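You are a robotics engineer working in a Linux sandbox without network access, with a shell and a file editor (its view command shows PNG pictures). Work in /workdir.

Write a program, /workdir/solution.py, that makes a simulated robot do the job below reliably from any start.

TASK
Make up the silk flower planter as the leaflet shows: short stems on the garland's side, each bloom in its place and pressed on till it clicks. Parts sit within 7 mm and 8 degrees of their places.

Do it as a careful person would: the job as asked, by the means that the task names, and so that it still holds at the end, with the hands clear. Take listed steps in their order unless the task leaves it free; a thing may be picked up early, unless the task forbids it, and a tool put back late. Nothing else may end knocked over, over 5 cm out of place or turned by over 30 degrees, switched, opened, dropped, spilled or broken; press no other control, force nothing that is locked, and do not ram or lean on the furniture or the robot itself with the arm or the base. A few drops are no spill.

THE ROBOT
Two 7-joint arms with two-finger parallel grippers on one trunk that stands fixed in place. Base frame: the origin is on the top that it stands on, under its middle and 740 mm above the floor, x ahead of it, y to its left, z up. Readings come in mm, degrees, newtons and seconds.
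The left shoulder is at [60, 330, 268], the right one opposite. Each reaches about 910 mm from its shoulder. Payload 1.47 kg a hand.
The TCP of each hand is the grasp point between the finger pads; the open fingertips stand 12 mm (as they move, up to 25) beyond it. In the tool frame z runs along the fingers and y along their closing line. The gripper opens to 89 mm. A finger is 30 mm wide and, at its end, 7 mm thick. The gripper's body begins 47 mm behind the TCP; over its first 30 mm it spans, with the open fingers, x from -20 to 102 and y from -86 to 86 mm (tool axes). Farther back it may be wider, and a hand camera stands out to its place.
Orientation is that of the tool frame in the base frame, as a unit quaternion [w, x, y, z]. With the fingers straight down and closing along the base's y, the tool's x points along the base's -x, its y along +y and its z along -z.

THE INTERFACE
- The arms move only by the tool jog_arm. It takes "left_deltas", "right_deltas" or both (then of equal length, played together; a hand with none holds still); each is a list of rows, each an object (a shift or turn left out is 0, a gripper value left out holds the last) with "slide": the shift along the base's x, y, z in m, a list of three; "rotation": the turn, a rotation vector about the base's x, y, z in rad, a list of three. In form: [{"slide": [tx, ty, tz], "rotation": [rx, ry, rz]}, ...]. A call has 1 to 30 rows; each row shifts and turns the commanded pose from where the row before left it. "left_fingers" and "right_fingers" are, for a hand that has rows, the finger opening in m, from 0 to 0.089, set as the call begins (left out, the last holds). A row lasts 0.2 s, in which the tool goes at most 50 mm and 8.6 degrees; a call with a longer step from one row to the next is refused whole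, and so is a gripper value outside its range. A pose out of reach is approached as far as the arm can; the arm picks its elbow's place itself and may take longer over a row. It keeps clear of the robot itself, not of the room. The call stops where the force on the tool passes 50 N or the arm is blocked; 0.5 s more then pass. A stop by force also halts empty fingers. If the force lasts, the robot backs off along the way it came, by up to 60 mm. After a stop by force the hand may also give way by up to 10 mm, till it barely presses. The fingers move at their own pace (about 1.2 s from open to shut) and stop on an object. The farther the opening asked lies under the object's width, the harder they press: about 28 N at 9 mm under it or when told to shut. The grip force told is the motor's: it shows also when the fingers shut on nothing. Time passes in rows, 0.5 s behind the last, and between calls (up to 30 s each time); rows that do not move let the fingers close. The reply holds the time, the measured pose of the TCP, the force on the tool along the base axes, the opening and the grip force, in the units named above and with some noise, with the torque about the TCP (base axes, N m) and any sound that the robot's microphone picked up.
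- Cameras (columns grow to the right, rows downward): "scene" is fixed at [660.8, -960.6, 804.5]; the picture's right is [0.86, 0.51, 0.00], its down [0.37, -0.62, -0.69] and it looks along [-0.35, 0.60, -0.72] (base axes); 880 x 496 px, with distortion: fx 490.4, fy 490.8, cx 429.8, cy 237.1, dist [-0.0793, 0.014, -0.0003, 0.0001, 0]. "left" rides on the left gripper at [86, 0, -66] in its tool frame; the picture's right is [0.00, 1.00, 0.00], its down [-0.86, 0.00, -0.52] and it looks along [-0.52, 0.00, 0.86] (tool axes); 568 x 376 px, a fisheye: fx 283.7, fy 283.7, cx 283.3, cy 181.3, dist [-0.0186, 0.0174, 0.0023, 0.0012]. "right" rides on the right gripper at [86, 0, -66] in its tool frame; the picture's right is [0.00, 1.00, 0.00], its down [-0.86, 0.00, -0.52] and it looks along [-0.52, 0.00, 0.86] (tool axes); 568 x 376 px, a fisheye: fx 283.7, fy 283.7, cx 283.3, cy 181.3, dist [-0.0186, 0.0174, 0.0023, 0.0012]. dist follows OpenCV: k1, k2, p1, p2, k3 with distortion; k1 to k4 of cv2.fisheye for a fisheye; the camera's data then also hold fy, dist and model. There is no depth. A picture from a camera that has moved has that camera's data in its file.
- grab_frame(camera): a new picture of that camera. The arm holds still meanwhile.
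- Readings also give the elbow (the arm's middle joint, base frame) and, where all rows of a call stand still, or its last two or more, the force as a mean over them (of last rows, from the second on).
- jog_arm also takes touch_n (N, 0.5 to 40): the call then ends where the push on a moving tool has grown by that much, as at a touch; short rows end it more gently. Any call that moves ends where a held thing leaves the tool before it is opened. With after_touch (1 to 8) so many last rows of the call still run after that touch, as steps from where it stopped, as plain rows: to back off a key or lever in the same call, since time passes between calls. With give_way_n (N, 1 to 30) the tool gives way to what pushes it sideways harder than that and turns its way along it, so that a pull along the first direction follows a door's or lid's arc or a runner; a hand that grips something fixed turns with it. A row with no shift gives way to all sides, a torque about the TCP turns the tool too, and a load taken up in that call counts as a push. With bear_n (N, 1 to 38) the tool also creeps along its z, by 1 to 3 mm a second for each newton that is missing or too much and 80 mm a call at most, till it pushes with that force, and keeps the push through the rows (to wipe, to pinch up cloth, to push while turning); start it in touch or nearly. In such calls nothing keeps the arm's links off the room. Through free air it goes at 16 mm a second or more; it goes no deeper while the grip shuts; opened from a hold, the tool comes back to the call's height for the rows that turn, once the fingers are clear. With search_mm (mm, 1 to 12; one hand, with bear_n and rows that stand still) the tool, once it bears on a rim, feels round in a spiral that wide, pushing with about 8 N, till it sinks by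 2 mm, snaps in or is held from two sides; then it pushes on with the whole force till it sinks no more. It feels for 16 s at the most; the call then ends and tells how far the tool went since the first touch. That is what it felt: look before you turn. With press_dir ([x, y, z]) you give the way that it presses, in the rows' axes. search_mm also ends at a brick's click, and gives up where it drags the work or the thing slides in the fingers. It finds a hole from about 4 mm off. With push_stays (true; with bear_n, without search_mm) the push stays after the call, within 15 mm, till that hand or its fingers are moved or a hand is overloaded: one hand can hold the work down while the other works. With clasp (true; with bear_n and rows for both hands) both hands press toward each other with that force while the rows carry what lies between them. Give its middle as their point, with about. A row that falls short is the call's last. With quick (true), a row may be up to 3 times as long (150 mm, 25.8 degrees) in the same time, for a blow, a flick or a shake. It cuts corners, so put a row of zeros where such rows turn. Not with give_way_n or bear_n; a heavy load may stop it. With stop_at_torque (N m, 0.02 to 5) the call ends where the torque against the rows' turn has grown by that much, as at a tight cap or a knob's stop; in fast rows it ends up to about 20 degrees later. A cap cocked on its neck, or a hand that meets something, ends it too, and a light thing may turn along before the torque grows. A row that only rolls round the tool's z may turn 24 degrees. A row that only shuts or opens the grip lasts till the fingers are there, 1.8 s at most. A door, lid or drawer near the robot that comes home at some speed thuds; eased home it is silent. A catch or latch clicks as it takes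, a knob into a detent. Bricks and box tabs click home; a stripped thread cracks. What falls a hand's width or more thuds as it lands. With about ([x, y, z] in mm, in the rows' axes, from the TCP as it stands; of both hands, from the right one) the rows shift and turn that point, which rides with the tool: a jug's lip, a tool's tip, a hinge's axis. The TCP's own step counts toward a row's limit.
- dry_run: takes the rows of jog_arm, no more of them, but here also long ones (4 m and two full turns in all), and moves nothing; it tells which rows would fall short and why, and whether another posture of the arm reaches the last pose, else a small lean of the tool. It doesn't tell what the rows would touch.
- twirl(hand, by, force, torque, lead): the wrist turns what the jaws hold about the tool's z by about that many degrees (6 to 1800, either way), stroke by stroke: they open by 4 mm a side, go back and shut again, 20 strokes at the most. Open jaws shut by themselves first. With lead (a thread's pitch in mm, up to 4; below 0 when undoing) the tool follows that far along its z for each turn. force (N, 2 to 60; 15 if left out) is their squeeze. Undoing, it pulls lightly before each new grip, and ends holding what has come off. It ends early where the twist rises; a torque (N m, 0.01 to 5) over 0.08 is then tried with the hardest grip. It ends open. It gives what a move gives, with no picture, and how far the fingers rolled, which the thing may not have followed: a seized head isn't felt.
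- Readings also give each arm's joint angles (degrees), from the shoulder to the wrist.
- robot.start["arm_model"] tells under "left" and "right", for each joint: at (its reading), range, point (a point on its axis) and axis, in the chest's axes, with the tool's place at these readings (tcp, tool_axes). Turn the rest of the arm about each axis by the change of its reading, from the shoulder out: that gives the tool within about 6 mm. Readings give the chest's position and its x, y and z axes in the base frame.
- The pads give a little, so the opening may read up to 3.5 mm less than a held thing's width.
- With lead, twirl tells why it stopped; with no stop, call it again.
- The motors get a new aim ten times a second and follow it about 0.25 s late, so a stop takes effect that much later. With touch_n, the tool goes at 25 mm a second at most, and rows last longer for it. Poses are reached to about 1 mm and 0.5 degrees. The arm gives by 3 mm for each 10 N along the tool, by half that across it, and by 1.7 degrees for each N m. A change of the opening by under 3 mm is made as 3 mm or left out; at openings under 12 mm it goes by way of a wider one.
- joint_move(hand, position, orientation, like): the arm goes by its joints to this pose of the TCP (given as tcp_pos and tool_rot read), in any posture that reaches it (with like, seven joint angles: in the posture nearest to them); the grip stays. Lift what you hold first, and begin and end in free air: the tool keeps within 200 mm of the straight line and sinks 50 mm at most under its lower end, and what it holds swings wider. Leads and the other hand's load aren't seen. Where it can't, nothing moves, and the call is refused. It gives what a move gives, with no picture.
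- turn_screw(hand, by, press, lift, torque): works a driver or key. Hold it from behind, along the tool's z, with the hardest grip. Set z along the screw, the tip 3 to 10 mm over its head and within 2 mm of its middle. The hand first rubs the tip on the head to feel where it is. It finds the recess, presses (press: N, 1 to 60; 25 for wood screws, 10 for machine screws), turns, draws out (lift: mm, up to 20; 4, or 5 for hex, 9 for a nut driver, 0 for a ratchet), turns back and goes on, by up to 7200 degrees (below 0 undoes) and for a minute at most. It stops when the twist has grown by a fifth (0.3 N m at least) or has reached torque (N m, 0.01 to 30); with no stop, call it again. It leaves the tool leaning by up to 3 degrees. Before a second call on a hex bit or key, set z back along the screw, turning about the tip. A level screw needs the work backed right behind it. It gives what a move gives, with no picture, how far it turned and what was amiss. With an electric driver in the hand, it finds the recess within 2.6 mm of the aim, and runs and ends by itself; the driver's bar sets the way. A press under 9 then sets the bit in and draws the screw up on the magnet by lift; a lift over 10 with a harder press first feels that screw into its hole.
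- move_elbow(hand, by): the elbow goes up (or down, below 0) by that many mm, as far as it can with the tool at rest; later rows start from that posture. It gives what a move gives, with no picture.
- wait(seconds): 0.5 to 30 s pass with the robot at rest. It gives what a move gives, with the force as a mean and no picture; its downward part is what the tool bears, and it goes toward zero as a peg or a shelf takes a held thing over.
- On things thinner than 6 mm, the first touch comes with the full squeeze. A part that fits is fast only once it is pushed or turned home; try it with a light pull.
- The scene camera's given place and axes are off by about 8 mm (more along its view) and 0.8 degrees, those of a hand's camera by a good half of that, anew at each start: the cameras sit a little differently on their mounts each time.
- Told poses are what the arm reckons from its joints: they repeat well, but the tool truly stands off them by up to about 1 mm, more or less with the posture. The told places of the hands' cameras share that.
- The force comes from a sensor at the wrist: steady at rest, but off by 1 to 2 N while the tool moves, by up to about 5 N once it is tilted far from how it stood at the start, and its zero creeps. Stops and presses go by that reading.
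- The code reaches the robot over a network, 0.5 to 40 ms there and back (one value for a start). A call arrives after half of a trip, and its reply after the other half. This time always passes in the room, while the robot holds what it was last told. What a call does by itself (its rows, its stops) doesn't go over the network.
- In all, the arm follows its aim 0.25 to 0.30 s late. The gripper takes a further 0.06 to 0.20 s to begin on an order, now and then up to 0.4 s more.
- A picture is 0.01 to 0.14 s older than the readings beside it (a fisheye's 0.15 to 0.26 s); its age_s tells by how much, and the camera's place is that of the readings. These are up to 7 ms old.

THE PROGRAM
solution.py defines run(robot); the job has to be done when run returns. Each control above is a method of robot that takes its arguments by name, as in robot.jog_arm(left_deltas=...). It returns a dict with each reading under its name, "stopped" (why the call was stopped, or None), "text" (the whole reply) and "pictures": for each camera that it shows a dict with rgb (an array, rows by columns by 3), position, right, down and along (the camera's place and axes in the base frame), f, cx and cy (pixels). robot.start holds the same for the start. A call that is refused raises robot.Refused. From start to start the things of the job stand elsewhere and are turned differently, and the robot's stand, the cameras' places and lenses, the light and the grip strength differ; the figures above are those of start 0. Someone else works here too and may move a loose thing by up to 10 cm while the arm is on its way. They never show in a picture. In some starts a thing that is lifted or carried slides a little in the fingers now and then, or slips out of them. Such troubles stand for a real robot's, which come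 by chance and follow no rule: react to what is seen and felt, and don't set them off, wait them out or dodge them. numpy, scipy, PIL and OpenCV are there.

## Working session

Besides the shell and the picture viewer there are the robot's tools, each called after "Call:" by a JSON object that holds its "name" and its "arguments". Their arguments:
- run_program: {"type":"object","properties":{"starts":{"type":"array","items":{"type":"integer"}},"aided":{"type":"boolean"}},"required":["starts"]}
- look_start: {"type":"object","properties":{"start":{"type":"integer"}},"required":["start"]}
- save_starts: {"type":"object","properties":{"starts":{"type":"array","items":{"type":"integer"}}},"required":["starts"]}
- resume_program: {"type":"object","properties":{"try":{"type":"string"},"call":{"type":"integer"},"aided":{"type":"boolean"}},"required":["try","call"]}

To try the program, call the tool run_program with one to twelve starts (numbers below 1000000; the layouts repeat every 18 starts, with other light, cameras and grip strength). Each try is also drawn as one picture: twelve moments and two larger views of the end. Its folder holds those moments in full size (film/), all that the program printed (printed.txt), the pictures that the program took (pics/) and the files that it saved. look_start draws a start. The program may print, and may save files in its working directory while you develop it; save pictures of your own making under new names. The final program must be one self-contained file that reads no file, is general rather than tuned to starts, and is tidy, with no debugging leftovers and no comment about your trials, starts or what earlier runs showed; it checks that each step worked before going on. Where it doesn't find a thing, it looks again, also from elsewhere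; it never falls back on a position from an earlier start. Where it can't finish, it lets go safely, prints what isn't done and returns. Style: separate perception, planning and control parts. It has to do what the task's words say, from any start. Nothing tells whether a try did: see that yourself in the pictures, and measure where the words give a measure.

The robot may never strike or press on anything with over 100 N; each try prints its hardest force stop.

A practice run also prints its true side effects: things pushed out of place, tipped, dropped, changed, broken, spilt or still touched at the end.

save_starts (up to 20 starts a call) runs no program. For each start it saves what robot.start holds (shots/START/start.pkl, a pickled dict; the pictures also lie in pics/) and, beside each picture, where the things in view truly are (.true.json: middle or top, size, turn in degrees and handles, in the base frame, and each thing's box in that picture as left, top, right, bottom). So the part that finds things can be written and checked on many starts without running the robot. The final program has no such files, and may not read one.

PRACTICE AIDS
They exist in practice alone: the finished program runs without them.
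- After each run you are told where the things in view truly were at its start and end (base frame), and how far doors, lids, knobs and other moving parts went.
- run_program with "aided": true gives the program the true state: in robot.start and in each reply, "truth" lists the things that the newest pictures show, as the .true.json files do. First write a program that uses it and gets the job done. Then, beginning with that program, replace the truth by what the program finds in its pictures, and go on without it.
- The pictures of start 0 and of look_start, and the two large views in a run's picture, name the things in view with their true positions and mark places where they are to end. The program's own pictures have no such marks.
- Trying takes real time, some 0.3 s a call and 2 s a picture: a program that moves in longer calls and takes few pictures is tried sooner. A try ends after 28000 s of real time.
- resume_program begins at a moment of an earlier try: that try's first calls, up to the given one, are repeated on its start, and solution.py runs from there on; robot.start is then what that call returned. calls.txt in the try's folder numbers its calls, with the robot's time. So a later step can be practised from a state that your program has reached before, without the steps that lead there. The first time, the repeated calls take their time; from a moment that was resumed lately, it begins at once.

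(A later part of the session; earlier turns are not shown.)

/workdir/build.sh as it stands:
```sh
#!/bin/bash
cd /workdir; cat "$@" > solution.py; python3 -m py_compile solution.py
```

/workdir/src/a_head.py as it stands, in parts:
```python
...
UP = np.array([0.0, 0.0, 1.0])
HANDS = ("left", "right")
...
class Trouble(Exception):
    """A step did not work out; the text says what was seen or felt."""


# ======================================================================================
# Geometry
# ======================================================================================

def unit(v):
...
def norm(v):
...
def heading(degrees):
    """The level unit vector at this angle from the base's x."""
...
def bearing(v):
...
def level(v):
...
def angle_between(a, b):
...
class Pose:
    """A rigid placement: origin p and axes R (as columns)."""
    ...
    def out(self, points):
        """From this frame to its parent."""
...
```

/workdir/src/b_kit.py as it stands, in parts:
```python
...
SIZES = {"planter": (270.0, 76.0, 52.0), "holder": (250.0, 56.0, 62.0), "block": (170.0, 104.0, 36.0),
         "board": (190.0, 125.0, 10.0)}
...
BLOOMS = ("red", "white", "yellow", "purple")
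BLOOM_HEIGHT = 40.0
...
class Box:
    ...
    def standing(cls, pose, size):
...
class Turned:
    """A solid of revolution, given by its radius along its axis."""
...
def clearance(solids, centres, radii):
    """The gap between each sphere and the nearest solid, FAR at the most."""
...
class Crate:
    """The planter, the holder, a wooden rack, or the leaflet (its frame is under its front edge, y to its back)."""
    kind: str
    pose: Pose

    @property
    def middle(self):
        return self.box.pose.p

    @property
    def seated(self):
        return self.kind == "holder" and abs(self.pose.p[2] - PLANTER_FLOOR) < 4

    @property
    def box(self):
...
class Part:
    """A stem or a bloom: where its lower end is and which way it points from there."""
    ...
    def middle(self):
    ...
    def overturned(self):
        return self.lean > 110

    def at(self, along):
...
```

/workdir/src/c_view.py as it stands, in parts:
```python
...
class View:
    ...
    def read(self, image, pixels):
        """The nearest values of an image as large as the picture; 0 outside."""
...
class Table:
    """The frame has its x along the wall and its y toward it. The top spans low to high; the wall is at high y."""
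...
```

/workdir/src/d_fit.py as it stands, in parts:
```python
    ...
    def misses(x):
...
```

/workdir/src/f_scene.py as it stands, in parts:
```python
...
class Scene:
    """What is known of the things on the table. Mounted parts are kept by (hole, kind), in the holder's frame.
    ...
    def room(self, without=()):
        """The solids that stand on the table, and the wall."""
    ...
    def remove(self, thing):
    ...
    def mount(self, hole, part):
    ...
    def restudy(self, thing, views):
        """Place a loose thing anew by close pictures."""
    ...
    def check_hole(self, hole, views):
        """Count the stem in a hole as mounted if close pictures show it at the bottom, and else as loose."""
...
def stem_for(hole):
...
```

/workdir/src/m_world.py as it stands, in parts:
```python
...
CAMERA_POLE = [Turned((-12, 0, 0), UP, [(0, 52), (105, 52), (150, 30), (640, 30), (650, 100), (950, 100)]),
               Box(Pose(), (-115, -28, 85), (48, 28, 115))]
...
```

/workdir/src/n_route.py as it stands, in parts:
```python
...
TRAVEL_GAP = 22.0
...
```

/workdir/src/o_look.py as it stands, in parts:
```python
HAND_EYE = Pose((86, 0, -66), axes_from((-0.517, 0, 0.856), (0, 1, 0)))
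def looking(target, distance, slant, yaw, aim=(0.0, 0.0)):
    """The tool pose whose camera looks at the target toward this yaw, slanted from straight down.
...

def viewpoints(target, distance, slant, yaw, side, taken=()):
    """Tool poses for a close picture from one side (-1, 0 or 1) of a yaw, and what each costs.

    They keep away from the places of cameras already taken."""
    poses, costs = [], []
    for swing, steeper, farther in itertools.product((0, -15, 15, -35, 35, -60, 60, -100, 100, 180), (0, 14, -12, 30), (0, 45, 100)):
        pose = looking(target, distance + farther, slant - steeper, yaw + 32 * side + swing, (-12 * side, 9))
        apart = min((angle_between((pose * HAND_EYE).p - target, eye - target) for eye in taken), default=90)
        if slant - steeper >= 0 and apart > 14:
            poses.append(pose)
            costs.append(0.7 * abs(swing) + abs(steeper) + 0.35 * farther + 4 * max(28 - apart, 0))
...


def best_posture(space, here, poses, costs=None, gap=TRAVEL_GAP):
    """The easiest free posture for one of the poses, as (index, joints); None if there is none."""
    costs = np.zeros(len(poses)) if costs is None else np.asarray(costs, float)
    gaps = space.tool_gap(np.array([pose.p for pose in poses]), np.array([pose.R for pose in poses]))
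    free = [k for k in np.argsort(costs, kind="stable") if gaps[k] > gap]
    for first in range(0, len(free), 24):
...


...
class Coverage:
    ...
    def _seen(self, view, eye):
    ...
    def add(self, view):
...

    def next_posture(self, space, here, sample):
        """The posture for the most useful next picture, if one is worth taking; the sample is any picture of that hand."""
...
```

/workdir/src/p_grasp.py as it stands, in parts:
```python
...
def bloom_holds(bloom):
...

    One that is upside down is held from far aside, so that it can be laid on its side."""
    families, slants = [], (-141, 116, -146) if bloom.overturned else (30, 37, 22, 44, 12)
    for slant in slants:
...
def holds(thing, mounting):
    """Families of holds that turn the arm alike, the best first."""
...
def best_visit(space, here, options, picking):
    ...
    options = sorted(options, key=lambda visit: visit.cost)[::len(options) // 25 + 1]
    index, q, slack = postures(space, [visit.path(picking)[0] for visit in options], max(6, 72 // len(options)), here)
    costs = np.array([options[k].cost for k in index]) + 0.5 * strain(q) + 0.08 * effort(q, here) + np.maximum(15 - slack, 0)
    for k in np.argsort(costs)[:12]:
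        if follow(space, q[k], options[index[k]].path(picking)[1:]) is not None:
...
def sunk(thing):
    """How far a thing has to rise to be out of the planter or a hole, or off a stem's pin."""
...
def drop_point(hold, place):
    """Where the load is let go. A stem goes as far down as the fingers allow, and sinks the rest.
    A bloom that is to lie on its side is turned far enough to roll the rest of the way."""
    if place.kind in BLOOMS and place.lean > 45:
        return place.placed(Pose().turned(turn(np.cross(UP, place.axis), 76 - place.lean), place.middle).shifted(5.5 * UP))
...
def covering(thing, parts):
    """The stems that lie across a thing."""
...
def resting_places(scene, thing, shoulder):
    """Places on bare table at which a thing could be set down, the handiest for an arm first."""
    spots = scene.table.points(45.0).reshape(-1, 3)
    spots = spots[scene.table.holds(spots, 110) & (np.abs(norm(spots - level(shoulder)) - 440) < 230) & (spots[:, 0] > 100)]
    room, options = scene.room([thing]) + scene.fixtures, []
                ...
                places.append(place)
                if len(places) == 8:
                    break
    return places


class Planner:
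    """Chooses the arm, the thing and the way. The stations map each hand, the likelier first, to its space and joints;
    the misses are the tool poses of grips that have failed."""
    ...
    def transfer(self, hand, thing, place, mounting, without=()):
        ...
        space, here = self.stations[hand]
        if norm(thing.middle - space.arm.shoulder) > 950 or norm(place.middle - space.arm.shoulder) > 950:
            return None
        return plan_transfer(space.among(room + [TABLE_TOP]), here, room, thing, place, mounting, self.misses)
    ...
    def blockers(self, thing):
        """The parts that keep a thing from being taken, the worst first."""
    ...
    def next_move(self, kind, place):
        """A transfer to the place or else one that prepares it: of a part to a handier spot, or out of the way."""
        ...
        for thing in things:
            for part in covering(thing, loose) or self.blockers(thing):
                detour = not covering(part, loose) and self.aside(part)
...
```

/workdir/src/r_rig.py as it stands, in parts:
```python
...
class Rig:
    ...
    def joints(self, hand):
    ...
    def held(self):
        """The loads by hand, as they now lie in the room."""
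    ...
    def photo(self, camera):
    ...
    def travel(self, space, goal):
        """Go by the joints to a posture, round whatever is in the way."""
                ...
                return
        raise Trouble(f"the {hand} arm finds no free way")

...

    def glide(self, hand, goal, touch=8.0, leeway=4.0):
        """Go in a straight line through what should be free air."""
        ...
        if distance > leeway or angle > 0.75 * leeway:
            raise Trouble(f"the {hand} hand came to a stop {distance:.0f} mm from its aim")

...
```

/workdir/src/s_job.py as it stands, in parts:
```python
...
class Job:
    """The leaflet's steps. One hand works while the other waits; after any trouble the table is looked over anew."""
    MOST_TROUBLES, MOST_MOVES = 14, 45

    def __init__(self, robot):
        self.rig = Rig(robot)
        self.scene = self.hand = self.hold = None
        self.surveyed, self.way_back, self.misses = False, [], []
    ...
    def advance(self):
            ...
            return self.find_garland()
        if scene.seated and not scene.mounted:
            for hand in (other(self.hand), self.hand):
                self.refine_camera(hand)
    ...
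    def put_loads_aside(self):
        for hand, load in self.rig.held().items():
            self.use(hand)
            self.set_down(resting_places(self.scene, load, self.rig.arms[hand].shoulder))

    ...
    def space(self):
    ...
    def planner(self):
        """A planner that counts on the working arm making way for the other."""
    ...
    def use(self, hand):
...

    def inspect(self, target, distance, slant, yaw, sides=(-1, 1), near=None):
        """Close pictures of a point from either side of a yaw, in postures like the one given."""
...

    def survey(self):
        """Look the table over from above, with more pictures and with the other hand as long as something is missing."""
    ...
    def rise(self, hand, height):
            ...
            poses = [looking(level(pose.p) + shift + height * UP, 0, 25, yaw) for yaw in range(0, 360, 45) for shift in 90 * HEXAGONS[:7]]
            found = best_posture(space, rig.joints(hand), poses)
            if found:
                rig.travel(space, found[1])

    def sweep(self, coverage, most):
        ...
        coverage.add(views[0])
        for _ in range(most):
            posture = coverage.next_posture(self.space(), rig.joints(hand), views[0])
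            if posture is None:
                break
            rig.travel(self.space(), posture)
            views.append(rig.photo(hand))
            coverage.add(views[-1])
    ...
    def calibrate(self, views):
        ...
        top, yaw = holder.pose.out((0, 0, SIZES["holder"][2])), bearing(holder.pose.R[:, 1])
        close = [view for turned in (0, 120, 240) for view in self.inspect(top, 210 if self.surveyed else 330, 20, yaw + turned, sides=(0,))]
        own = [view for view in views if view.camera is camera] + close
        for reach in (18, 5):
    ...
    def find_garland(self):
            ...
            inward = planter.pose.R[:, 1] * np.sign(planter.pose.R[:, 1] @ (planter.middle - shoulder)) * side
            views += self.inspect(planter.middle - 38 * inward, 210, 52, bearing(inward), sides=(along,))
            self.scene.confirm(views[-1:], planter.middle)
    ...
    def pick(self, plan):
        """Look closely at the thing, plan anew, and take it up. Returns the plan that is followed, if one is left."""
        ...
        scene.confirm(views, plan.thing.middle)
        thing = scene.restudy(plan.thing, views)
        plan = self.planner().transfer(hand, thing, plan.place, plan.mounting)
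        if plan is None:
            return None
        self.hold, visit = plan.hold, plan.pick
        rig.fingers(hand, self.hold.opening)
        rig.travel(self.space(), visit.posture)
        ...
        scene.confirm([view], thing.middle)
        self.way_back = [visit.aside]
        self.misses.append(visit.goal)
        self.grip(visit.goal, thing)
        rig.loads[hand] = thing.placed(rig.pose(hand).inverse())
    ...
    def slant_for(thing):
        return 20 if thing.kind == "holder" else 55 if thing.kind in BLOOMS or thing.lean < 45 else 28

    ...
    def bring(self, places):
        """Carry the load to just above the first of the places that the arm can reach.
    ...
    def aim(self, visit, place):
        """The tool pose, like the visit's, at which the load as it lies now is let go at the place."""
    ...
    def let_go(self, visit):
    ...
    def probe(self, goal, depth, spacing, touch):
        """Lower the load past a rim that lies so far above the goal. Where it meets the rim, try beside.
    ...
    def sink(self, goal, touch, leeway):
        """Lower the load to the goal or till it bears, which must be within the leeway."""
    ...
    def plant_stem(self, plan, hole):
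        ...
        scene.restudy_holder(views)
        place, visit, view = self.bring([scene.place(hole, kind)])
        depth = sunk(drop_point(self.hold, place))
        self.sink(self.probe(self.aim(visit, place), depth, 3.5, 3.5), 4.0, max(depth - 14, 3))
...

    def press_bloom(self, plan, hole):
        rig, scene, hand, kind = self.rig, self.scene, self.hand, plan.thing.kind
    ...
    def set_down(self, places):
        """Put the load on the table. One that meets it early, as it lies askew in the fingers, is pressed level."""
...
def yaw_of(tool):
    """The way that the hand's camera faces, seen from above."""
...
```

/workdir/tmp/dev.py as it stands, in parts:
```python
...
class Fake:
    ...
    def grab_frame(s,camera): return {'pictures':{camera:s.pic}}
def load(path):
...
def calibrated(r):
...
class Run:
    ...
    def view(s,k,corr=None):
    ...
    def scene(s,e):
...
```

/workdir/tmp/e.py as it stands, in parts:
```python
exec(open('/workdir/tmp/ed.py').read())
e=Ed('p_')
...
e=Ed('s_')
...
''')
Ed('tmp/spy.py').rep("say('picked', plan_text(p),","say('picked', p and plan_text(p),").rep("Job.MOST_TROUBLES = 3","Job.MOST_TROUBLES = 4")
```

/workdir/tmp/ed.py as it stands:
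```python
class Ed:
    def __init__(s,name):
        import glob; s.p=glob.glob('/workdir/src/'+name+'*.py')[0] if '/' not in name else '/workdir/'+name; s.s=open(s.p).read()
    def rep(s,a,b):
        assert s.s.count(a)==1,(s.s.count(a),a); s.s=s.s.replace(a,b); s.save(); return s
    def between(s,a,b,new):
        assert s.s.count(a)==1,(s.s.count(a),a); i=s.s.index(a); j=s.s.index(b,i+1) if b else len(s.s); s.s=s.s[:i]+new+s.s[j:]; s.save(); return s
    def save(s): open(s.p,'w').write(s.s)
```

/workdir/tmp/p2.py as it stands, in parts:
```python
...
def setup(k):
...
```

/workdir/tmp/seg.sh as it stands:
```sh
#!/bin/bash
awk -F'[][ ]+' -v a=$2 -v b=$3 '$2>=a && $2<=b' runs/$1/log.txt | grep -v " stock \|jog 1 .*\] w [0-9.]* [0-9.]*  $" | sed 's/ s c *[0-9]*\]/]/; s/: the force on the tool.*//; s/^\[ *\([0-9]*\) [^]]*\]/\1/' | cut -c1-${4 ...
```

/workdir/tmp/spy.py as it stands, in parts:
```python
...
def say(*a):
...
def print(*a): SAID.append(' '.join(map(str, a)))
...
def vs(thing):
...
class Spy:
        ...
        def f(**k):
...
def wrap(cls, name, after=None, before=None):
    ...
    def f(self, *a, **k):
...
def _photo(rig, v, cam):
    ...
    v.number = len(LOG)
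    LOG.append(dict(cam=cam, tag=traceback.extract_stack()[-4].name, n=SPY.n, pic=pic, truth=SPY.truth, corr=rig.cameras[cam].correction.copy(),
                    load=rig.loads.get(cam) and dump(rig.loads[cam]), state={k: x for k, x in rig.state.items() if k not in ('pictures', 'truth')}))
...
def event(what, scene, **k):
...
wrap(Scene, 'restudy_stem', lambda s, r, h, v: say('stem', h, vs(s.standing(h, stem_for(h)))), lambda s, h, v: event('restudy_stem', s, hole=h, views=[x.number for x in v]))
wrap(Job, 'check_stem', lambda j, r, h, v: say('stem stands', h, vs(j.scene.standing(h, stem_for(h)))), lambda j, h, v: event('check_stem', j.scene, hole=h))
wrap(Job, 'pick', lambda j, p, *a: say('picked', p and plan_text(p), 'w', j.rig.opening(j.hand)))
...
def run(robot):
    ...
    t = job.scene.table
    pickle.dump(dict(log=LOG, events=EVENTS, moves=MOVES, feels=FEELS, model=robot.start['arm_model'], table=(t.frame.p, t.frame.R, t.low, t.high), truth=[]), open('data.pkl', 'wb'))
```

```bash
cd /workdir && cat > tmp/e1.py <<'EOF'
exec(open('/workdir/tmp/ed.py').read())
Ed('a_').rep('''    """A step did not work out; the text says what was seen or felt."""
''','''    """A step did not work out; the text says what was seen or felt."""


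class NoWay(Trouble):
    """An arm can't get to where it should, though it has touched nothing."""
''')
p=Ed('p_')
p.rep("max(6, 72 // len(options)), here)","max(16, 300 // len(options)), here)")
p.rep("for k in np.argsort(costs)[:12]:","for k in np.argsort(costs)[:24]:")
o=Ed('o_')
o.between('def viewpoints(','def best_posture(','''def viewpoints(target, distance, slant, yaw, side, taken, room):
    """Tool poses for a close picture from one side (-1, 0 or 1) of a yaw, and what each costs.

    They keep away from the views already taken, and from lines of sight through bulky things in the room."""
    poses, costs = [], []
    for swing, steeper, farther in itertools.product((0, -15, 15, -35, 35, -60, 60, -100, 100, 180), (0, 14, -12, 30), (0, 45, 100)):
        pose = looking(target, distance + farther, slant - steeper, yaw + 32 * side + swing, (-12 * side, 9))
        apart = min((angle_between((pose * HAND_EYE).p - target, view.pose.p - target) for view in taken), default=90)
        if slant - steeper >= 0 and apart > 14:
            poses.append(pose)
            costs.append(0.7 * abs(swing) + abs(steeper) + 0.35 * farther + 4 * max(28 - apart, 0))
    sights = target + unit([(pose * HAND_EYE).p - target for pose in poses])[:, None] * np.arange(38, distance, 12)[:, None]
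    bulky = [solid for solid in room if not isinstance(solid, Turned) or solid.outline[:, 1].max() > 10 and not isinstance(solid, Foliage)]
    return poses, costs + 7 * np.clip(12 - clearance(bulky, sights, 0.0).min(1), 0, 12)


''')
o.rep('''def best_posture(space, here, poses, costs=None, gap=TRAVEL_GAP):
    """The easiest free posture for one of the poses, as (index, joints); None if there is none."""
    costs = np.zeros(len(poses)) if costs is None else np.asarray(costs, float)
''','''def best_posture(space, here, poses, costs):
    """The easiest free posture for one of the poses, as (index, joints); None if there is none."""
''')
o.rep("if gaps[k] > gap]","if gaps[k] > TRAVEL_GAP]")
o.between('    def next_posture(',None,'''    def viewpoints(self, sample):
        """The tool poses for pictures that are worth taking, and their costs; the sample is any picture of that hand."""
        lack = np.maximum(self.wanted - self.counts, 0)
        eyes = [pose * HAND_EYE for pose in self.poses]
        gains = np.array([(cdist([eye.p], self.eyes).min() > 120) * lack[self._seen(sample, eye)].sum() for eye in eyes])
        useful = np.flatnonzero(gains > 18)
        return [self.poses[k] for k in useful], -200 * gains[useful] / max(gains.max(), 1)


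''')
r=Ed('r_')
r.rep('''raise Trouble(f"the {hand} arm finds no free way")''','''raise NoWay(f"the {hand} arm finds no free way")''')
r.rep('''    def glide(self, hand, goal, touch=8.0, leeway=4.0):''','''    def glide(self, hand, goal, touch=8.0, leeway=4.0):''')
r.rep('''            raise Trouble(f"the {hand} hand came to a stop {distance:.0f} mm from its aim")''','''            raise (Trouble if self.state["stopped"] else NoWay)(f"the {hand} hand came to a stop {distance:.0f} mm from its aim")''')
s=Ed('s_')
s.rep("MOST_TROUBLES, MOST_MOVES = 14, 45","MOST_TROUBLES, MOST_MOVES = 14, 60")
s.rep("self.scene = self.hand = self.hold = None","self.scene = self.hand = self.hold = self.taken = None")
s.rep('''        if scene.seated and not scene.mounted:
''','''        for hole, _ in scene.mounted:
            if hole in scene.unchecked:
                return self.check_stem(hole)
        if scene.seated and not scene.mounted:
''')
s.rep('''        for hand, load in self.rig.held().items():
            self.use(hand)
            self.set_down(resting_places(self.scene, load, self.rig.arms[hand].shoulder))''','''        for hand in self.rig.held():
            self.use(hand)
            self.set_down(resting_places(self.scene, self.taken, self.rig.arms[hand].shoulder))''')
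s.between('    def inspect(','    def survey(','''    def go_to_any(self, space, poses, costs, near=None):
        """Go to the handiest of the poses that the arm can get to, in a posture like the one given. False if to none."""
        here = self.rig.joints(space.arm.hand) if near is None else near
        for _ in range(3):
            found = poses and best_posture(space, here, poses, costs)
            if not found:
                break
            try:
                self.rig.travel(space, found[1])
                return True
            except NoWay:
                costs = costs + [300 * (norm(pose.p - poses[found[0]].p) < 90) for pose in poses]
        return False

    def look_at(self, target, distance, slant, bearings, near=None):
        """Close pictures of a point, one for each yaw and side of it that the hand can get to."""
        views = []
        for yaw, side in bearings:
            if self.go_to_any(self.space(), *viewpoints(target, distance, slant, yaw, side, views, self.scene.room()), near):
                views.append(self.rig.photo(self.hand))
        return views

    def inspect(self, target, distance, slant, yaw, near=None):
        """Close pictures of a point from either side of a yaw."""
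        views = self.look_at(target, distance, slant, [(yaw, -1), (yaw, 1)], near)
        if not views:
            raise Trouble("no free place is found to look from")
        return views

''')
s.rep('''            found = best_posture(space, rig.joints(hand), poses)
            if found:
                rig.travel(space, found[1])
''','''            self.go_to_any(space, poses, np.zeros(len(poses)))
''')
s.rep('''        for _ in range(most):
            posture = coverage.next_posture(self.space(), rig.joints(hand), views[0])
            if posture is None:
                break
            rig.travel(self.space(), posture)
            views.append''','''        while len(views) <= most and self.go_to_any(self.space(), *coverage.viewpoints(views[0])):
            views.append''')
s.rep('''        close = [view for turned in (0, 120, 240) for view in self.inspect(top, 210 if self.surveyed else 330, 20, yaw + turned, sides=(0,))]
''','''        close = self.look_at(top, 210 if self.surveyed else 330, 20, [(yaw + turned, 0) for turned in (0, 120, 240)])
''')
s.rep('''            views += self.inspect(planter.middle - 38 * inward, 210, 52, bearing(inward), sides=(along,))''','''            views += self.look_at(planter.middle - 38 * inward, 210, 52, [(bearing(inward), along)])''')
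s.rep('''        thing = scene.restudy(plan.thing, views)
''','''        thing = scene.restudy(plan.thing, views)
        if thing.kind in BLOOMS and 20 < thing.lean < 160:
            thing = scene.restudy(thing, views + self.inspect(thing.middle, 200, 55, bearing(thing.axis)))
''')
s.rep('''        self.hold, visit = plan.hold, plan.pick
        rig.fingers''','''        self.hold, self.taken, visit = plan.hold, thing, plan.pick
        self.misses.append(visit.goal)
        rig.fingers''')
s.rep('''        self.way_back = [visit.aside]
        self.misses.append(visit.goal)
''','''        self.way_back = [visit.aside]
''')
s.rep('''        return 20 if thing.kind == "holder" else 55 if thing.kind in BLOOMS or thing.lean < 45 else 28''','''        return 20 if thing.kind == "holder" else 55 if thing.kind in BLOOMS or thing.lean < 45 else 28''')
s.between('''        place, visit, view = self.bring([scene.place(hole, kind)])
        depth''','    def press_bloom(','''        place, visit, _ = self.bring([scene.place(hole, kind)])
        goal, depth = self.aim(visit, place), sunk(drop_point(self.hold, place))
        scene.unchecked.add(hole)
        self.sink(self.probe(goal, depth, 3.5, 3.5), 4.0, max(depth - 14, 3))
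        scene.mount(hole, place)
        self.let_go(visit)

    def check_stem(self, hole):
        """See whether a stem has sunk to the bottom of its hole."""
        place = self.scene.place(hole, stem_for(hole))
        self.scene.check_hole(hole, self.inspect(place.at(place.length - 45), 190, 60, yaw_of(self.rig.pose(self.hand))))

''')
t=Ed('tmp/spy.py')
t.rep('''wrap(Job, 'check_stem', lambda j, r, h, v: say('stem stands', h, vs(j.scene.standing(h, stem_for(h)))), lambda j, h, v: event('check_stem', j.scene, hole=h))''',
'''wrap(Job, 'check_stem', lambda j, r, h: say('stem stands', h, vs(j.scene.standing(h, stem_for(h))) if (h, stem_for(h)) in j.scene.mounted else 'NOT: LOOSE'), lambda j, h: event('check_stem', j.scene, hole=h))''')
t.rep("tag=traceback.extract_stack()[-4].name","tag=[f.name for f in traceback.extract_stack() if f.name not in ('f', '_photo', 'look_at', 'inspect')][-1]")
EOF
python3 tmp/e1.py; ./build.sh src/*.py tmp/spy.py; tail -c 300 src/o_look.py; (python3 tmp/p2.py 0 1 2 3 4 5 6 7 8 > tmp/o1.txt 2>&1 &  python3 tmp/p2.py 9 10 11 12 13 14 15 16 17 > tmp/o2.txt 2>&1; wait); cat tmp/o1.txt tmp/o2.txt
```

```text
[pose * HAND_EYE for pose in self.poses]
        gains = np.array([(cdist([eye.p], self.eyes).min() > 120) * lack[self._seen(sample, eye)].sum() for eye in eyes])
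        useful = np.flatnonzero(gains > 18)
        return [self.poses[k] for k in useful], -200 * gains[useful] / max(gains.max(), 1)


0 h27 l38 l46 l*93 s86 s96 s*84 r19 w17 r17 y21 p106 y*81 37s
1 h46 l55 l59 l*86 s56 s65 s88 r28 w20 r15 y65 p140(17,12,110) y33 37s
2 h26 l29 l48 STAGE-l204(137,61,6) l43 s53 s67 s93 r17 w18 r17 y24 p79 y142(12,7,123) 26s
3 h25 l35 l54 STAGE-l65 l*57 s73 s79 s83 r17 w22 r20 y23 p76 y128(17,13,98) 61s
4 h25 l46 l50 l52 s64 s61 s87 r18 w19 r17 y23 p78 y*90 22s
5 h24 l28 l97 l122(60,54,8) s45 s75 s82 r14 w11 r69 y24 p77 y*89 41s
6 h53 l35 l66 l53 s50 STAGE-s*59 s68 STAGE-s76 s67 r16 w12 r17 y68 p70 y26 43s
7 h27 l74 l37 l43 s48 s70 s*71 r22 w27 r20 y24 p77 y*84 26s
8 h40 l37 l76 l36 s60 s57 s*121(35,31,54) r21 w42 r19 y68 p78 y31 24s
9 h36 l36 l76 l38 s85 s89 STAGE-s*48 s81 r16 w20 r21 y66 p59 y22 28s
10 h24 l30 l35 l116(44,63,9) s48 s82 s71 r19 w13 r17 y22 p79 y*85 21s
11 h24 l49 l83 l70 s92 s95 s*125(35,39,51) r12 w11 r40 y72 p76 y30 36s
12 h23 l30 l58 l50 s48 s98 s101 r14 w17 r14 y19 p78 y*95 24s
13 h23 l51 l51 STAGE-l*59 l69 s84 s89 s81 r18 w12 r16 y65 p79 y30 45s
14 h26 l40 l74 STAGE-l*81 l72 s80 s98 s126(94,20,11) r17 w30 r19 y17 p66 y64 57s
15 h23 l68 l51 l93 s48 s74 s150(30,36,84) r19 w21 r30 y21 p98 y*81 27s
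16 h23 l29 l62 STAGE-s47 l29 s70 s55 s75 r15 w18 r16 y21 p81 y*86 22s
17 h24 l67 l56 l41 s49 s64 s178(30,34,114) r20 w16 r17 y22 p103 y*76 25s
```

```bash
cd /workdir && cat > tmp/p3.py <<'EOF'
exec(open('/workdir/tmp/p2.py').read().split("if __name")[0])
rng=np.random.default_rng(1)
for k in map(int,sys.argv[1:]):
    job,rig,sc=setup(k); sc.remove(sc.holder); sc.add(sc.place(None,'holder'))
    for h in range(6): sc.mount(h,sc.place(h,stem_for(h)))
    sc.loose=[p for p in sc.loose if not p.is_stem]; out=[]; t0=time.time()
    for kind,hole in (('white',3),('purple',2)):
      b=[p for p in sc.loose if p.kind==kind][0]; sc.remove(b)
      for trial in range(2):
        for _ in range(500):
            at=level(b.middle)+rng.uniform(50,120)*heading(rng.uniform(0,360))
            if clearance(sc.room()+sc.fixtures,at[None]+13*UP,22.0)[0]>3 and sc.table.holds(at,30): break
        u=Part(kind,at+40*UP,-UP); sc.add(u); seq=[]
        for _ in range(4):
            try: p=job.planner().next_move(kind,sc.place(hole,kind))
            except Trouble as e: seq.append(f'FAIL{at[:2].round()}'); break
            sl=np.degrees(np.arctan2(-p.hold.load.axis[0],-p.hold.load.axis[2]))
            seq.append(f"{'M' if p.mounting else 'S'}{p.thing.kind[0]}{sl:.0f}:{p.pick.cost:.0f}+{p.put.cost:.0f}")
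            if p.mounting: break
            sc.remove(p.thing); sc.add(p.place)
        sc.loose=[p for p in sc.loose if p.kind!=kind]; out.append(' '.join(seq))
    print(k,' | '.join(out),f'{time.time()-t0:.0f}s',flush=True)
EOF
(python3 tmp/p3.py 0 1 2 3 4 5 6 7 8 > tmp/o1.txt 2>&1 &  python3 tmp/p3.py 9 10 11 12 13 14 15 16 17 > tmp/o2.txt 2>&1; wait); cat tmp/o1.txt tmp/o2.txt
```

```text
Traceback (most recent call last):
  File "/workdir/tmp/p3.py", line 1, in <module>
    exec(open('/workdir/tmp/p2.py').read().split("if __name")[0])
    ~~~~^^^^^^^^^^^^^^^^^^^^^^^^^^^^^^^^^^^^^^^^^^^^^^^^^^^^^^^^^
  File "<string>", line 1
    exec(open('/workdir/tmp/dev.py').read()); exec(open('/workdir/tmp/lay.py').read().split("
                                                                                            ^
SyntaxError: unterminated string literal (detected at line 1)
Traceback (most recent call last):
  File "/workdir/tmp/p3.py", line 1, in <module>
    exec(open('/workdir/tmp/p2.py').read().split("if __name")[0])
    ~~~~^^^^^^^^^^^^^^^^^^^^^^^^^^^^^^^^^^^^^^^^^^^^^^^^^^^^^^^^^
  File "<string>", line 1
    exec(open('/workdir/tmp/dev.py').read()); exec(open('/workdir/tmp/lay.py').read().split("
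                                                                                            ^
SyntaxError: unterminated string literal (detected at line 1)
```

```bash
cd /workdir && sed -i '1s/.*/exec(open("\/workdir\/tmp\/p2.py").read().split("\\nif __name")[0])/' tmp/p3.py
(python3 tmp/p3.py 0 1 2 3 4 5 6 7 8 > tmp/o1.txt 2>&1 &  python3 tmp/p3.py 9 10 11 12 13 14 15 16 17 > tmp/o2.txt 2>&1; wait); cat tmp/o1.txt tmp/o2.txt
```

```text
0 FAIL[ 567. -345.] | Mw116:26+22 | Sp116:19+16 Mp30:8+56 | Sp116:17+16 Mp30:9+57 28s
1 FAIL[ 429. -378.] | Sw116:120+20 Mw30:11+5 | Sp116:18+24 Mp30:10+59 | Sp116:17+17 Mp22:12+51 26s
2 Mw116:46+20 | Mw116:23+17 | Sp116:24+16 Mp22:11+48 | Sp116:18+46 Mp30:18+52 24s
3 Sw116:24+38 Mw30:27+8 | Sw116:29+42 Mw30:26+8 | Sp-141:6+24 Mp22:15+50 | Sp116:26+17 Mp37:16+45 28s
4 Sw116:42+48 Mw30:25+7 | Sw116:37+9 Mw30:26+8 | FAIL[246.  97.] | Sp116:37+27 Mp30:18+53 26s
5 Mw116:25+57 | Mw116:30+58 | Sp116:21+12 Mp30:18+48 | Sp116:50+30 Mp30:14+47 21s
6 Sw116:41+52 Mw30:20+6 | Sw116:31+46 Mw30:21+7 | Sp-141:10+27 Mp30:11+48 | Sp116:17+49 Mp30:9+46 26s
7 Sw-141:47+37 Mw30:24+6 | FAIL[152. 147.] | Sp-141:53+36 Mp30:18+49 | Sp116:13+8 Mp30:16+47 32s
8 Sw116:43+38 Mw30:18+6 | Sw116:22+44 Mw30:18+6 | Sp116:20+50 Mp30:12+47 | Sp116:54+46 Mp30:13+49 24s
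9 Sw116:20+47 Mw30:23+8 | Mw116:20+67 | Sp116:32+23 Mp37:10+35 | Sp116:43+44 Mp37:11+35 21s
10 Sw116:46+42 Mw30:20+8 | Sw116:27+45 Mw30:18+7 | Sp116:32+115 Mp30:14+46 | Sp116:22+11 Mp30:17+48 30s
11 FAIL[ 273. -302.] | Sw-141:10+23 Mw30:7+5 | Sp116:26+14 Mp37:11+46 | Sp116:23+90 Mp37:11+43 42s
12 Mw116:45+33 | Mw116:37+30 | Sp116:34+49 Mp37:14+51 | Sp116:26+46 Mp37:7+49 20s
13 Sw116:25+44 Mw30:19+6 | Sw116:20+47 Mw30:17+6 | Sp116:51+48 Mp30:14+50 | Sp116:23+37 Mp44:57+58 21s
14 Mw116:24+20 | Mw116:21+24 | Sp116:29+96 Mp37:14+40 | Sp116:21+40 Mp44:11+37 26s
15 Sw116:20+11 Mw30:25+8 | Sw116:19+9 Mw30:22+7 | Sp-141:26+21 Mp30:18+55 | Sp116:30+17 Mp30:12+55 22s
16 Sw116:81+16 Mw30:23+7 | Sp12:10+4 Sw116:46+35 Mw30:22+6 | FAIL[416. 162.] | Sp116:30+13 Mp22:13+48 45s
17 Sy30:16+2 Sw116:20+57 Mw30:12+5 | FAIL[280.  71.] | Sp116:124+19 Mp30:18+58 | Sp116:38+10 Mp30:19+59 40s
```

```bash
cd /workdir && cat > tmp/e1.py <<'EOF'
exec(open('/workdir/tmp/ed.py').read())
b=Ed('b_')
b.rep("        return self.lean > 110\n","        return not self.is_stem and self.lean > 110\n")
b.rep('''    kind: str
    pose: Pose

''','''    kind: str
    pose: Pose
    overturned = False

''')
p=Ed('p_')
p.rep('''    One that is upside down is held from far aside, so that it can be laid on its side."""
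    families, slants = [], (-141, 116, -146) if''','''    One that is upside down is best held from far aside, so that it can be laid on its side."""
    families, slants = [], (-141, 116, -146, 165, 145, -165) if''')
p.rep("if place.kind in BLOOMS and place.lean > 45:","if place.kind in BLOOMS and place.lean > 45 and not place.overturned:")
p.rep('''                if len(places) == 8:
                    break
    return places
''','''                if len(places) == 8:
                    break
    if thing.overturned:
        roomiest = sorted(places, key=lambda place: -clearance(room, place.middle[None], 150.0)[0])[:3]
        places += [Part(thing.kind, level(place.middle) + BLOOM_HEIGHT * UP, -UP) for place in roomiest]
    return places
''')
p.rep('''    """Places on bare table at which a thing could be set down, the handiest for an arm first."""''','''    """Places on bare table at which a thing could be set down, the handiest for an arm first.

    An overturned bloom is laid on its side, or failing that, moved as it is."""''')
p.rep('''        if norm(thing.middle - space.arm.shoulder) > 950 or norm(place.middle - space.arm.shoulder) > 950:
''','''        if mounting and thing.overturned or norm([thing.middle, place.middle] - space.arm.shoulder).max() > 950:
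''')
p.rep("for part in covering(thing, loose) or self.blockers(thing):","for part in covering(thing, loose) or self.blockers(thing) or [thing] * thing.overturned:")
EOF
python3 tmp/e1.py; ./build.sh src/*.py tmp/spy.py
(python3 tmp/p3.py 0 1 2 3 4 5 6 7 8 > tmp/o1.txt 2>&1 &  python3 tmp/p3.py 9 10 11 12 13 14 15 16 17 > tmp/o2.txt 2>&1; wait); cat tmp/o1.txt tmp/o2.txt
```

```text
0 Sw-141:18+24 Mw30:16+6 | Sw116:25+13 Mw30:12+5 | Sp116:18+17 Mp30:10+56 | Sp116:17+19 Mp30:7+56 42s
1 Sw-141:29+23 Mw30:7+6 | Sw116:120+56 Mw30:20+7 | Sp116:19+47 Mp30:45+62 | Sp116:17+50 Mp30:45+62 38s
2 Sw116:46+36 Mw44:23+7 | Sw116:23+48 Mw30:23+7 | Sp116:25+14 Mp22:12+49 | Sp116:19+47 Mp30:17+52 47s
3 Sw116:24+38 Mw30:27+8 | Sw116:42+11 Mw37:20+7 | Sp-141:5+36 Mp37:20+48 | Sp116:26+10 Mp37:17+46 27s
Traceback (most recent call last):
  File "/workdir/tmp/p3.py", line 15, in <module>
    try: p=job.planner().next_move(kind,sc.place(hole,kind))
           ~~~~~~~~~~~~~~~~~~~~~~~^^^^^^^^^^^^^^^^^^^^^^^^^^
  File "/workdir/src/p_grasp.py", line 412, in next_move
    for part in covering(thing, loose) or self.blockers(thing) or [thing] * thing.overturned:
                                                                  ~~~~~~~~^~~~~~~~~~~~~~~~~~
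TypeError: can't multiply sequence by non-int of type 'numpy.bool'
9 Sw116:20+45 Mw30:23+8 | Sw116:20+44 Mw30:24+9 | Sp116:33+54 Mp37:12+35 | Sp116:43+47 Mp37:15+36 20s
10 Sw116:46+19 Mw30:11+5 | Sw116:28+45 Mw30:17+6 | Sp116:34+13 Mp30:19+49 | Sp116:23+9 Mp30:12+48 54s
Traceback (most recent call last):
  File "/workdir/tmp/p3.py", line 15, in <module>
    try: p=job.planner().next_move(kind,sc.place(hole,kind))
           ~~~~~~~~~~~~~~~~~~~~~~~^^^^^^^^^^^^^^^^^^^^^^^^^^
  File "/workdir/src/p_grasp.py", line 412, in next_move
    for part in covering(thing, loose) or self.blockers(thing) or [thing] * thing.overturned:
                                                                  ~~~~~~~~^~~~~~~~~~~~~~~~~~
TypeError: can't multiply sequence by non-int of type 'numpy.bool'
```

```bash
cd /workdir && python3 - <<'EOF'
exec(open('/workdir/tmp/ed.py').read())
Ed('p_').rep("or [thing] * thing.overturned:","or ([thing] if thing.overturned else []):")
EOF
./build.sh src/*.py tmp/spy.py
(python3 tmp/p3.py 4 7 11 > tmp/o1.txt 2>&1 &  python3 tmp/p3.py 16 17 12 > tmp/o2.txt 2>&1; wait); cat tmp/o1.txt tmp/o2.txt; grep -n "PLAN\|TROUBLE\|stock" runs/021_start{23,32}/log.txt | cut -c1-150 | sed -n '8,14p;38,52p'
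```

```text
4 Sw-141:16+35 Mw30:15+6 | Sw116:48+10 Mw30:26+8 | Sp116:134+13 Mp30:20+54 | Sp165:14+7 Sp116:34+47 Mp30:15+53 119s
7 Sw116:128+20 Mw37:7+6 | Sw-141:37+35 Mw30:24+7 | Sp-141:20+18 Mp30:20+49 | Sp-141:7+16 Mp30:20+49 35s
11 Sw116:24+43 Mw30:20+7 | Sw116:56+46 Mw30:19+6 | Sp116:24+14 Mp30:12+50 | Sp116:23+107 Mp37:11+44 38s
16 Sw116:72+37 Mw30:23+7 | Sw116:46+13 Mw37:24+8 | Sp116:24+22 Mp30:18+50 | Sy30:10+3 Sp116:32+22 Mp30:18+50 50s
17 Sw116:54+23 Mw37:24+6 | Sw116:50+17 Mw30:15+5 | Sp116:47+20 Mp30:16+57 | Sp-141:14+39 Mp44:14+79 76s
12 Sw116:50+10 Mw30:23+7 | Sw116:59+10 Mw30:24+7 | Sp116:34+56 Mp37:6+48 | Sp116:38+55 Mp37:14+51 36s
runs/021_start23/log.txt:80:[313  509s c 62] PLAN left short [411.  449.7  16.7] -> [283.4 235.3  87.3] mount True cost 10+20+50 open 26
runs/021_start23/log.txt:92:[353  565s c 65] PLAN left red [242.6  69.3  25.8] -> [397.9 300.3 221.3] mount True cost 0+10+5 open 62
runs/021_start23/log.txt:112:[392  616s c 67] PLAN left white [183.4 358.9  26.2] -> [336.2 241.8 221.3] mount True cost 0+7+5 open 62
runs/021_start23/log.txt:114:[403  627s c 69] TROUBLE the white bloom is no longer where it was seen ['run', 'advance', 'pick', 'confirm']
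runs/021_start23/log.txt:115:[441  673s c 80] stock 10 views; unseen [] | holder[341,268,39] leaflet[616,74,132] planter[341,269,26] block[534,435,18]
runs/021_start23/log.txt:116:[441  673s c 81] PLAN right white [210.2 251.1  13.2] -> [336.8 242.4 221. ] mount True cost 18+9+4 open 62
runs/021_start23/log.txt:151:[496  755s c 84] TROUBLE the white bloom does not click ['run', 'run', 'advance', 'press_bloom', 'press']
runs/021_start32/log.txt:32:[164  243s c 22] PLAN right long [ 525.7 -226.7   15.3] -> [ 363.8 -303.7  114.2] mount True cost 12+52+15 open 26
runs/021_start32/log.txt:34:[176  265s c 27] TROUBLE the red bloom is no longer where it was seen ['run', 'advance', 'pick', 'confirm']
runs/021_start32/log.txt:35:[216  314s c 33] stock 10 views; unseen [] | holder[390,-308,39] leaflet[526,17,132] planter[389,-308,26] block[203,-102,1
runs/021_start32/log.txt:36:[216  314s c 42] PLAN right long [ 525.6 -227.1   14.6] -> [ 364.  -303.7  114.5] mount True cost 12+50+16 open 26
runs/021_start32/log.txt:48:[259  394s c 67] PLAN right long [  16.1 -134.5    9.4] -> [ 305.2 -243.6  114.5] mount True cost 94+37+46 open 26
runs/021_start32/log.txt:101:[335  515s c 73] TROUBLE the long stem does not go in ['run', 'advance', 'plant_stem', 'probe']
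runs/021_start32/log.txt:102:[374  566s c 82] stock 10 views; unseen ['long', 'red'] | holder[390,-308,39] leaflet[525,17,132] planter[389,-308,26] bl
runs/021_start32/log.txt:103:[392  594s c 91] stock 15 views; unseen [] | holder[390,-308,39] leaflet[525,17,132] planter[389,-308,26] block[203,-102,
runs/021_start32/log.txt:106:[403  622s c102] PLAN right long [123.1 138.8  14.7] -> [ 304.7 -244.6  114.5] mount True cost 42+16+9 open 26
runs/021_start32/log.txt:118:[440  688s c110] PLAN right short [ 118.2 -161.6   11.5] -> [ 474.7 -371.7   87.1] mount True cost 13+28+34 open 26
runs/021_start32/log.txt:130:[480  752s c116] PLAN right short [ 253.2 -437.1   10.9] -> [ 415.9 -311.8   86.7] mount True cost 13+32+35 open 26
runs/021_start32/log.txt:142:[523  820s c122] PLAN left short [ 201.2 -391.1   11.1] -> [ 357.3 -251.7   86.9] mount True cost 13+17+37 open 26
runs/021_start32/log.txt:155:[572  901s c126] PLAN right red [ 514.4 -468.1   35.9] -> [ 423.1 -363.   220.9] mount True cost 0+18+5 open 62
runs/021_start32/log.txt:176:[615  957s c129] PLAN right white [ 696.9 -498.2   27.1] -> [ 363.2 -303.8  220.8] mount True cost 0+23+7 open 62
runs/021_start32/log.txt:197:[657 1011s c132] TROUBLE no way is found to bring the red bloom to its place ['run', 'run', 'advance', 'next_move']
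```

```bash
cd /workdir && head -c 300 tmp/model.py; echo; cat > tmp/mkres.py <<'EOF'
# usage: mkres.py RUN call  -> writes tmp/res.py which seeds the job's knowledge from the last 'plan' event before the call
exec(open('/workdir/tmp/dev.py').read())
nm,n=sys.argv[1],int(sys.argv[2]); R=Run(nm); e=R.event('plan',n)
L=lambda d:(d[0],np.asarray(d[1]).tolist(),np.asarray(d[2]).tolist())
cor={h:[l['corr'] for l in R.L if l['cam']==h and l['n']<=n][-1].tolist() for h in HANDS if any(l['cam']==h and l['n']<=n for l in R.L)}
t=R.D['table']
open('/workdir/tmp/res.py','w').write(f'''
MODEL={R.D['model']!r}
_job_init=Job.__init__
def _seeded(self, robot):
    robot.start = dict(robot.start, arm_model=MODEL); robot.start.setdefault('chest position', {list(R.L[0]['state']['chest position'])!r})
    _job_init(self, robot); rig=self.rig
    und=lambda d: Crate(d[0],Pose(d[1],d[2])) if d[0] in SIZES or d[0]=='leaflet' else Part(d[0],np.array(d[1]),np.array(d[2]))
    feet=[Turned(level(a.shoulder),UP,[(0,75),(300,75)]) for a in rig.arms.values()]
    sc=self.scene=Scene(Table(Pose({t[0].tolist()},{t[1].tolist()}),np.array({t[2].tolist()}),np.array({t[3].tolist()})),CAMERA_POLE+feet)
    sc.crates={{c[0]:und(c) for c in {[L(c) for c in e['crates']]!r}}}; sc.loose=[und(c) for c in {[L(c) for c in e['loose']]!r}]
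    sc.mounted={{k:und(p) for k,p in { {k:L(p) for k,p in e['mounted'].items()}!r}.items()}}; sc.garland_known=sc.seated
    for h,c in {cor!r}.items():
        rig.cameras[h].correction=np.array(c)
        if any(c): self.calibrated.add(h); self.refined.add(h)
Job.__init__=_seeded
Job.MOST_MOVES={int(sys.argv[3]) if len(sys.argv)>3 else 60}
''')
EOF
python3 tmp/mkres.py 021_start23 403 3 && sed -i "s/model=robot.start\['arm_model'\]/model=SPY.start['arm_model']/" tmp/spy.py && ./build.sh src/*.py tmp/spy.py tmp/res.py && sed -n 400,406p runs/021_start23/calls.txt
```

```text
MODEL={'left': {'at': [36.71, 14.86, 6.89, 98.09, -1.88, 67.16, -135.78], 'range': [[-175.0, 175.0], [-116.0, 118.0], [-175.0, 175.0], [-3.0, 181.0], [-175.0, 175.0], [-95.0, 178.0], [-175.0, 175.0]], 'point': [[60.0, 330.0, 0.0], [60.0, 330.0, 0.0], [120.3, 285.1, 283.2], [156.9, 249.9, 269.9], [40
400 625.5 s jog_arm
401 626.4 s joint_move
402 627.4 s wait
403 627.5 s grab_frame
404 628.5 s wait
405 628.6 s grab_frame
406 631.5 s joint_move
```

Call:
{"name": "resume_program", "arguments": {"try": "021_start23", "call": 403, "aided": true}}

```text
start 23: the program ran to its end; ended at 868 s after 134 calls; force stops 0; side effects: none; picture: runs/022_start23/film.png
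truly, at the start (base frame, mm): garland planter middle [339.0, 269.0, 26.0], turned -135.0 degrees; stem holder middle [496.0, 221.0, 31.0], turned -142.0 degrees; short stem middle [365.0, 587.0, 12.0], turned -12.0 degrees; long stem middle [630.0, 420.0, 11.0], turned 49.0 degrees; short stem middle [620.0, 348.0, 12.0], turned 14.0 degrees; long stem middle [262.0, 378.0, 11.0], turned -135.0 degrees; short stem middle [411.0, 448.0, 12.0], turned -71.0 degrees; long stem middle [510.0, 365.0, 94.0], turned -135.0 degrees; silk bloom middle [194.0, -70.0, 20.0], turned 178.0 degrees; silk bloom middle [242.0, 68.0, 20.0], turned -70.0 degrees; silk bloom middle [378.0, 104.0, 20.0], turned -48.0 degrees; silk bloom middle [183.0, 359.0, 20.0], turned -97.0 degrees; silk bloom middle [81.0, -43.0, 20.0], turned -62.0 degrees; silk bloom middle [82.0, 137.0, 17.0], turned -149.0 degrees; planter leaflet middle [638.0, 58.0, 133.0], turned -125.0 degrees; bloom board middle [157.0, 96.0, 12.0], turned -135.0 degrees
truly, at the end (base frame, mm): garland planter middle [341.0, 268.0, 26.0], turned -135.0 degrees; stem holder middle [340.0, 268.0, 39.0], turned -135.0 degrees; short stem middle [346.0, 290.0, 87.0], turned -64.0 degrees; long stem middle [332.0, 243.0, 115.0], turned 163.0 degrees; short stem middle [402.0, 349.0, 87.0], turned -98.0 degrees; long stem middle [273.0, 183.0, 115.0], turned 155.0 degrees; short stem middle [286.0, 230.0, 87.0], turned -68.0 degrees; long stem middle [392.0, 303.0, 115.0], turned 165.0 degrees; silk bloom middle [194.0, -70.0, 20.0], turned 178.0 degrees; silk bloom middle [399.0, 302.0, 215.0], turned -25.0 degrees; silk bloom middle [378.0, 104.0, 20.0], turned -48.0 degrees; silk bloom middle [210.0, 250.0, 20.0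], turned 120.0 degrees; silk bloom middle [81.0, -43.0, 20.0], turned -62.0 degrees; silk bloom middle [82.0, 137.0, 17.0], turned -149.0 degrees
Trouble: the fingers came to a stop 66 mm short of the white bloom. | Trouble: the fingers came to a stop 31 mm short of the white bloom. | Not done: white, red, yellow, purple, yellow
```

```bash
cd /workdir; tmp/seg.sh 022_start23 0 140 230
```

```text
39 PLAN left white [209.7 250.5  14.8] -> [306.5  53.4  20.5] mount False cost 5+61+67 open 62
47 restudy white moved [-0.6  0.1 -2.2] err mid [-0.9  0.6 -0.3] foot [-0.9  0.6 -0.3] tip [-0.9  0.6 -0.3] lean 180.0/180
49 REFUSED joint_move it found no way there; nothing moved [  36.  -44. -107.  165.   -9.   62. -134.] [ 24.9 -51.5 -62.4 165.   -0.9  76.7 -94.6]
50 REFUSED joint_move it found no way there; nothing moved [  36.  -44. -107.  165.   -9.   62. -134.] [  31.1  -47.7  -85.3  164.7   -5.    69.4 -114.2]
51 REFUSED joint_move it found no way there; nothing moved [  36.  -44. -107.  165.   -9.   62. -134.] [  33.6  -46.1  -96.4  164.7   -7.4   65.7 -123.5]
52 REFUSED joint_move it found no way there; nothing moved [  36.  -44. -107.  165.   -9.   62. -134.] [  34.9  -45.4 -101.7  164.5   -8.8   64.2 -127.8]
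57    jog 9 [211.7 318.2  61.4] F [2.  0.4 0.5] w 61.5 0.1  
57 TROUBLE the fingers came to a stop 66 mm short of the white bloom ['advance', 'pick', 'grip']
100 PLAN right white [210.3 250.6  14.3] -> [306.5  53.4  20.5] mount False cost 30+79+45 open 53
108 restudy white moved [ 0.9 -2.6 -4. ] err mid [ 1.2 -2.  -2.7] foot [ 1.2 -2.  -2.7] tip [ 1.2 -2.  -2.7] lean 180.0/180
108 picked None w 26.1
108 PLAN left white [211.2 248.   10.3] -> [306.5  53.4  20.5] mount False cost 17+127+72 open 62
119 restudy white moved [-2.5  2.3  2.7] err mid [-1.3  0.3  0. ] foot [-1.3  0.3  0. ] tip [-1.3  0.3  0. ] lean 180.0/180
126    jog 9 [214.1 288.8  41.8] F [1.7 1.1 0.3] w 61.5 0.1  
126 TROUBLE the fingers came to a stop 31 mm short of the white bloom ['advance', 'pick', 'grip']
130 end; pictures 30
```

```bash
cd /workdir && ls runs/022_start23/film; sed -n '1,3p;456,462p' runs/022_start23/calls.txt; wc -l runs/022_start23/calls.txt; cat > solution.py <<'EOF'
import numpy as np
def run(robot):
    s=robot.start; print(s['left_tcp_pos'],s['left_joint angles'],s['left_elbow'],s['left_tool_rot'],s['right_joint angles'])
    rows=[{'slide':[0,-0.008,-0.004]}]*8
    print(robot.dry_run(left_deltas=rows)['text'][:900])
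    r=robot.jog_arm(left_deltas=rows,touch_n=5); print(r['text'][:1200])
    robot.grab_frame(camera='scene')
EOF
```

```text
00_0s.png
01_37s.png
02_64s.png
03_108s.png
04_154s.png
05_224s.png
06_284s.png
07_403s.png
08_554s.png
09_710s.png
10_770s.png
11_868s.png
1 1.1 s wait
2 1.1 s grab_frame
3 3.3 s jog_arm
456 726.1 s jog_arm
457 726.9 s jog_arm
458 727.9 s wait
459 727.9 s grab_frame
460 728.8 s jog_arm
461 729.5 s jog_arm
462 730.6 s wait
533 runs/022_start23/calls.txt
```

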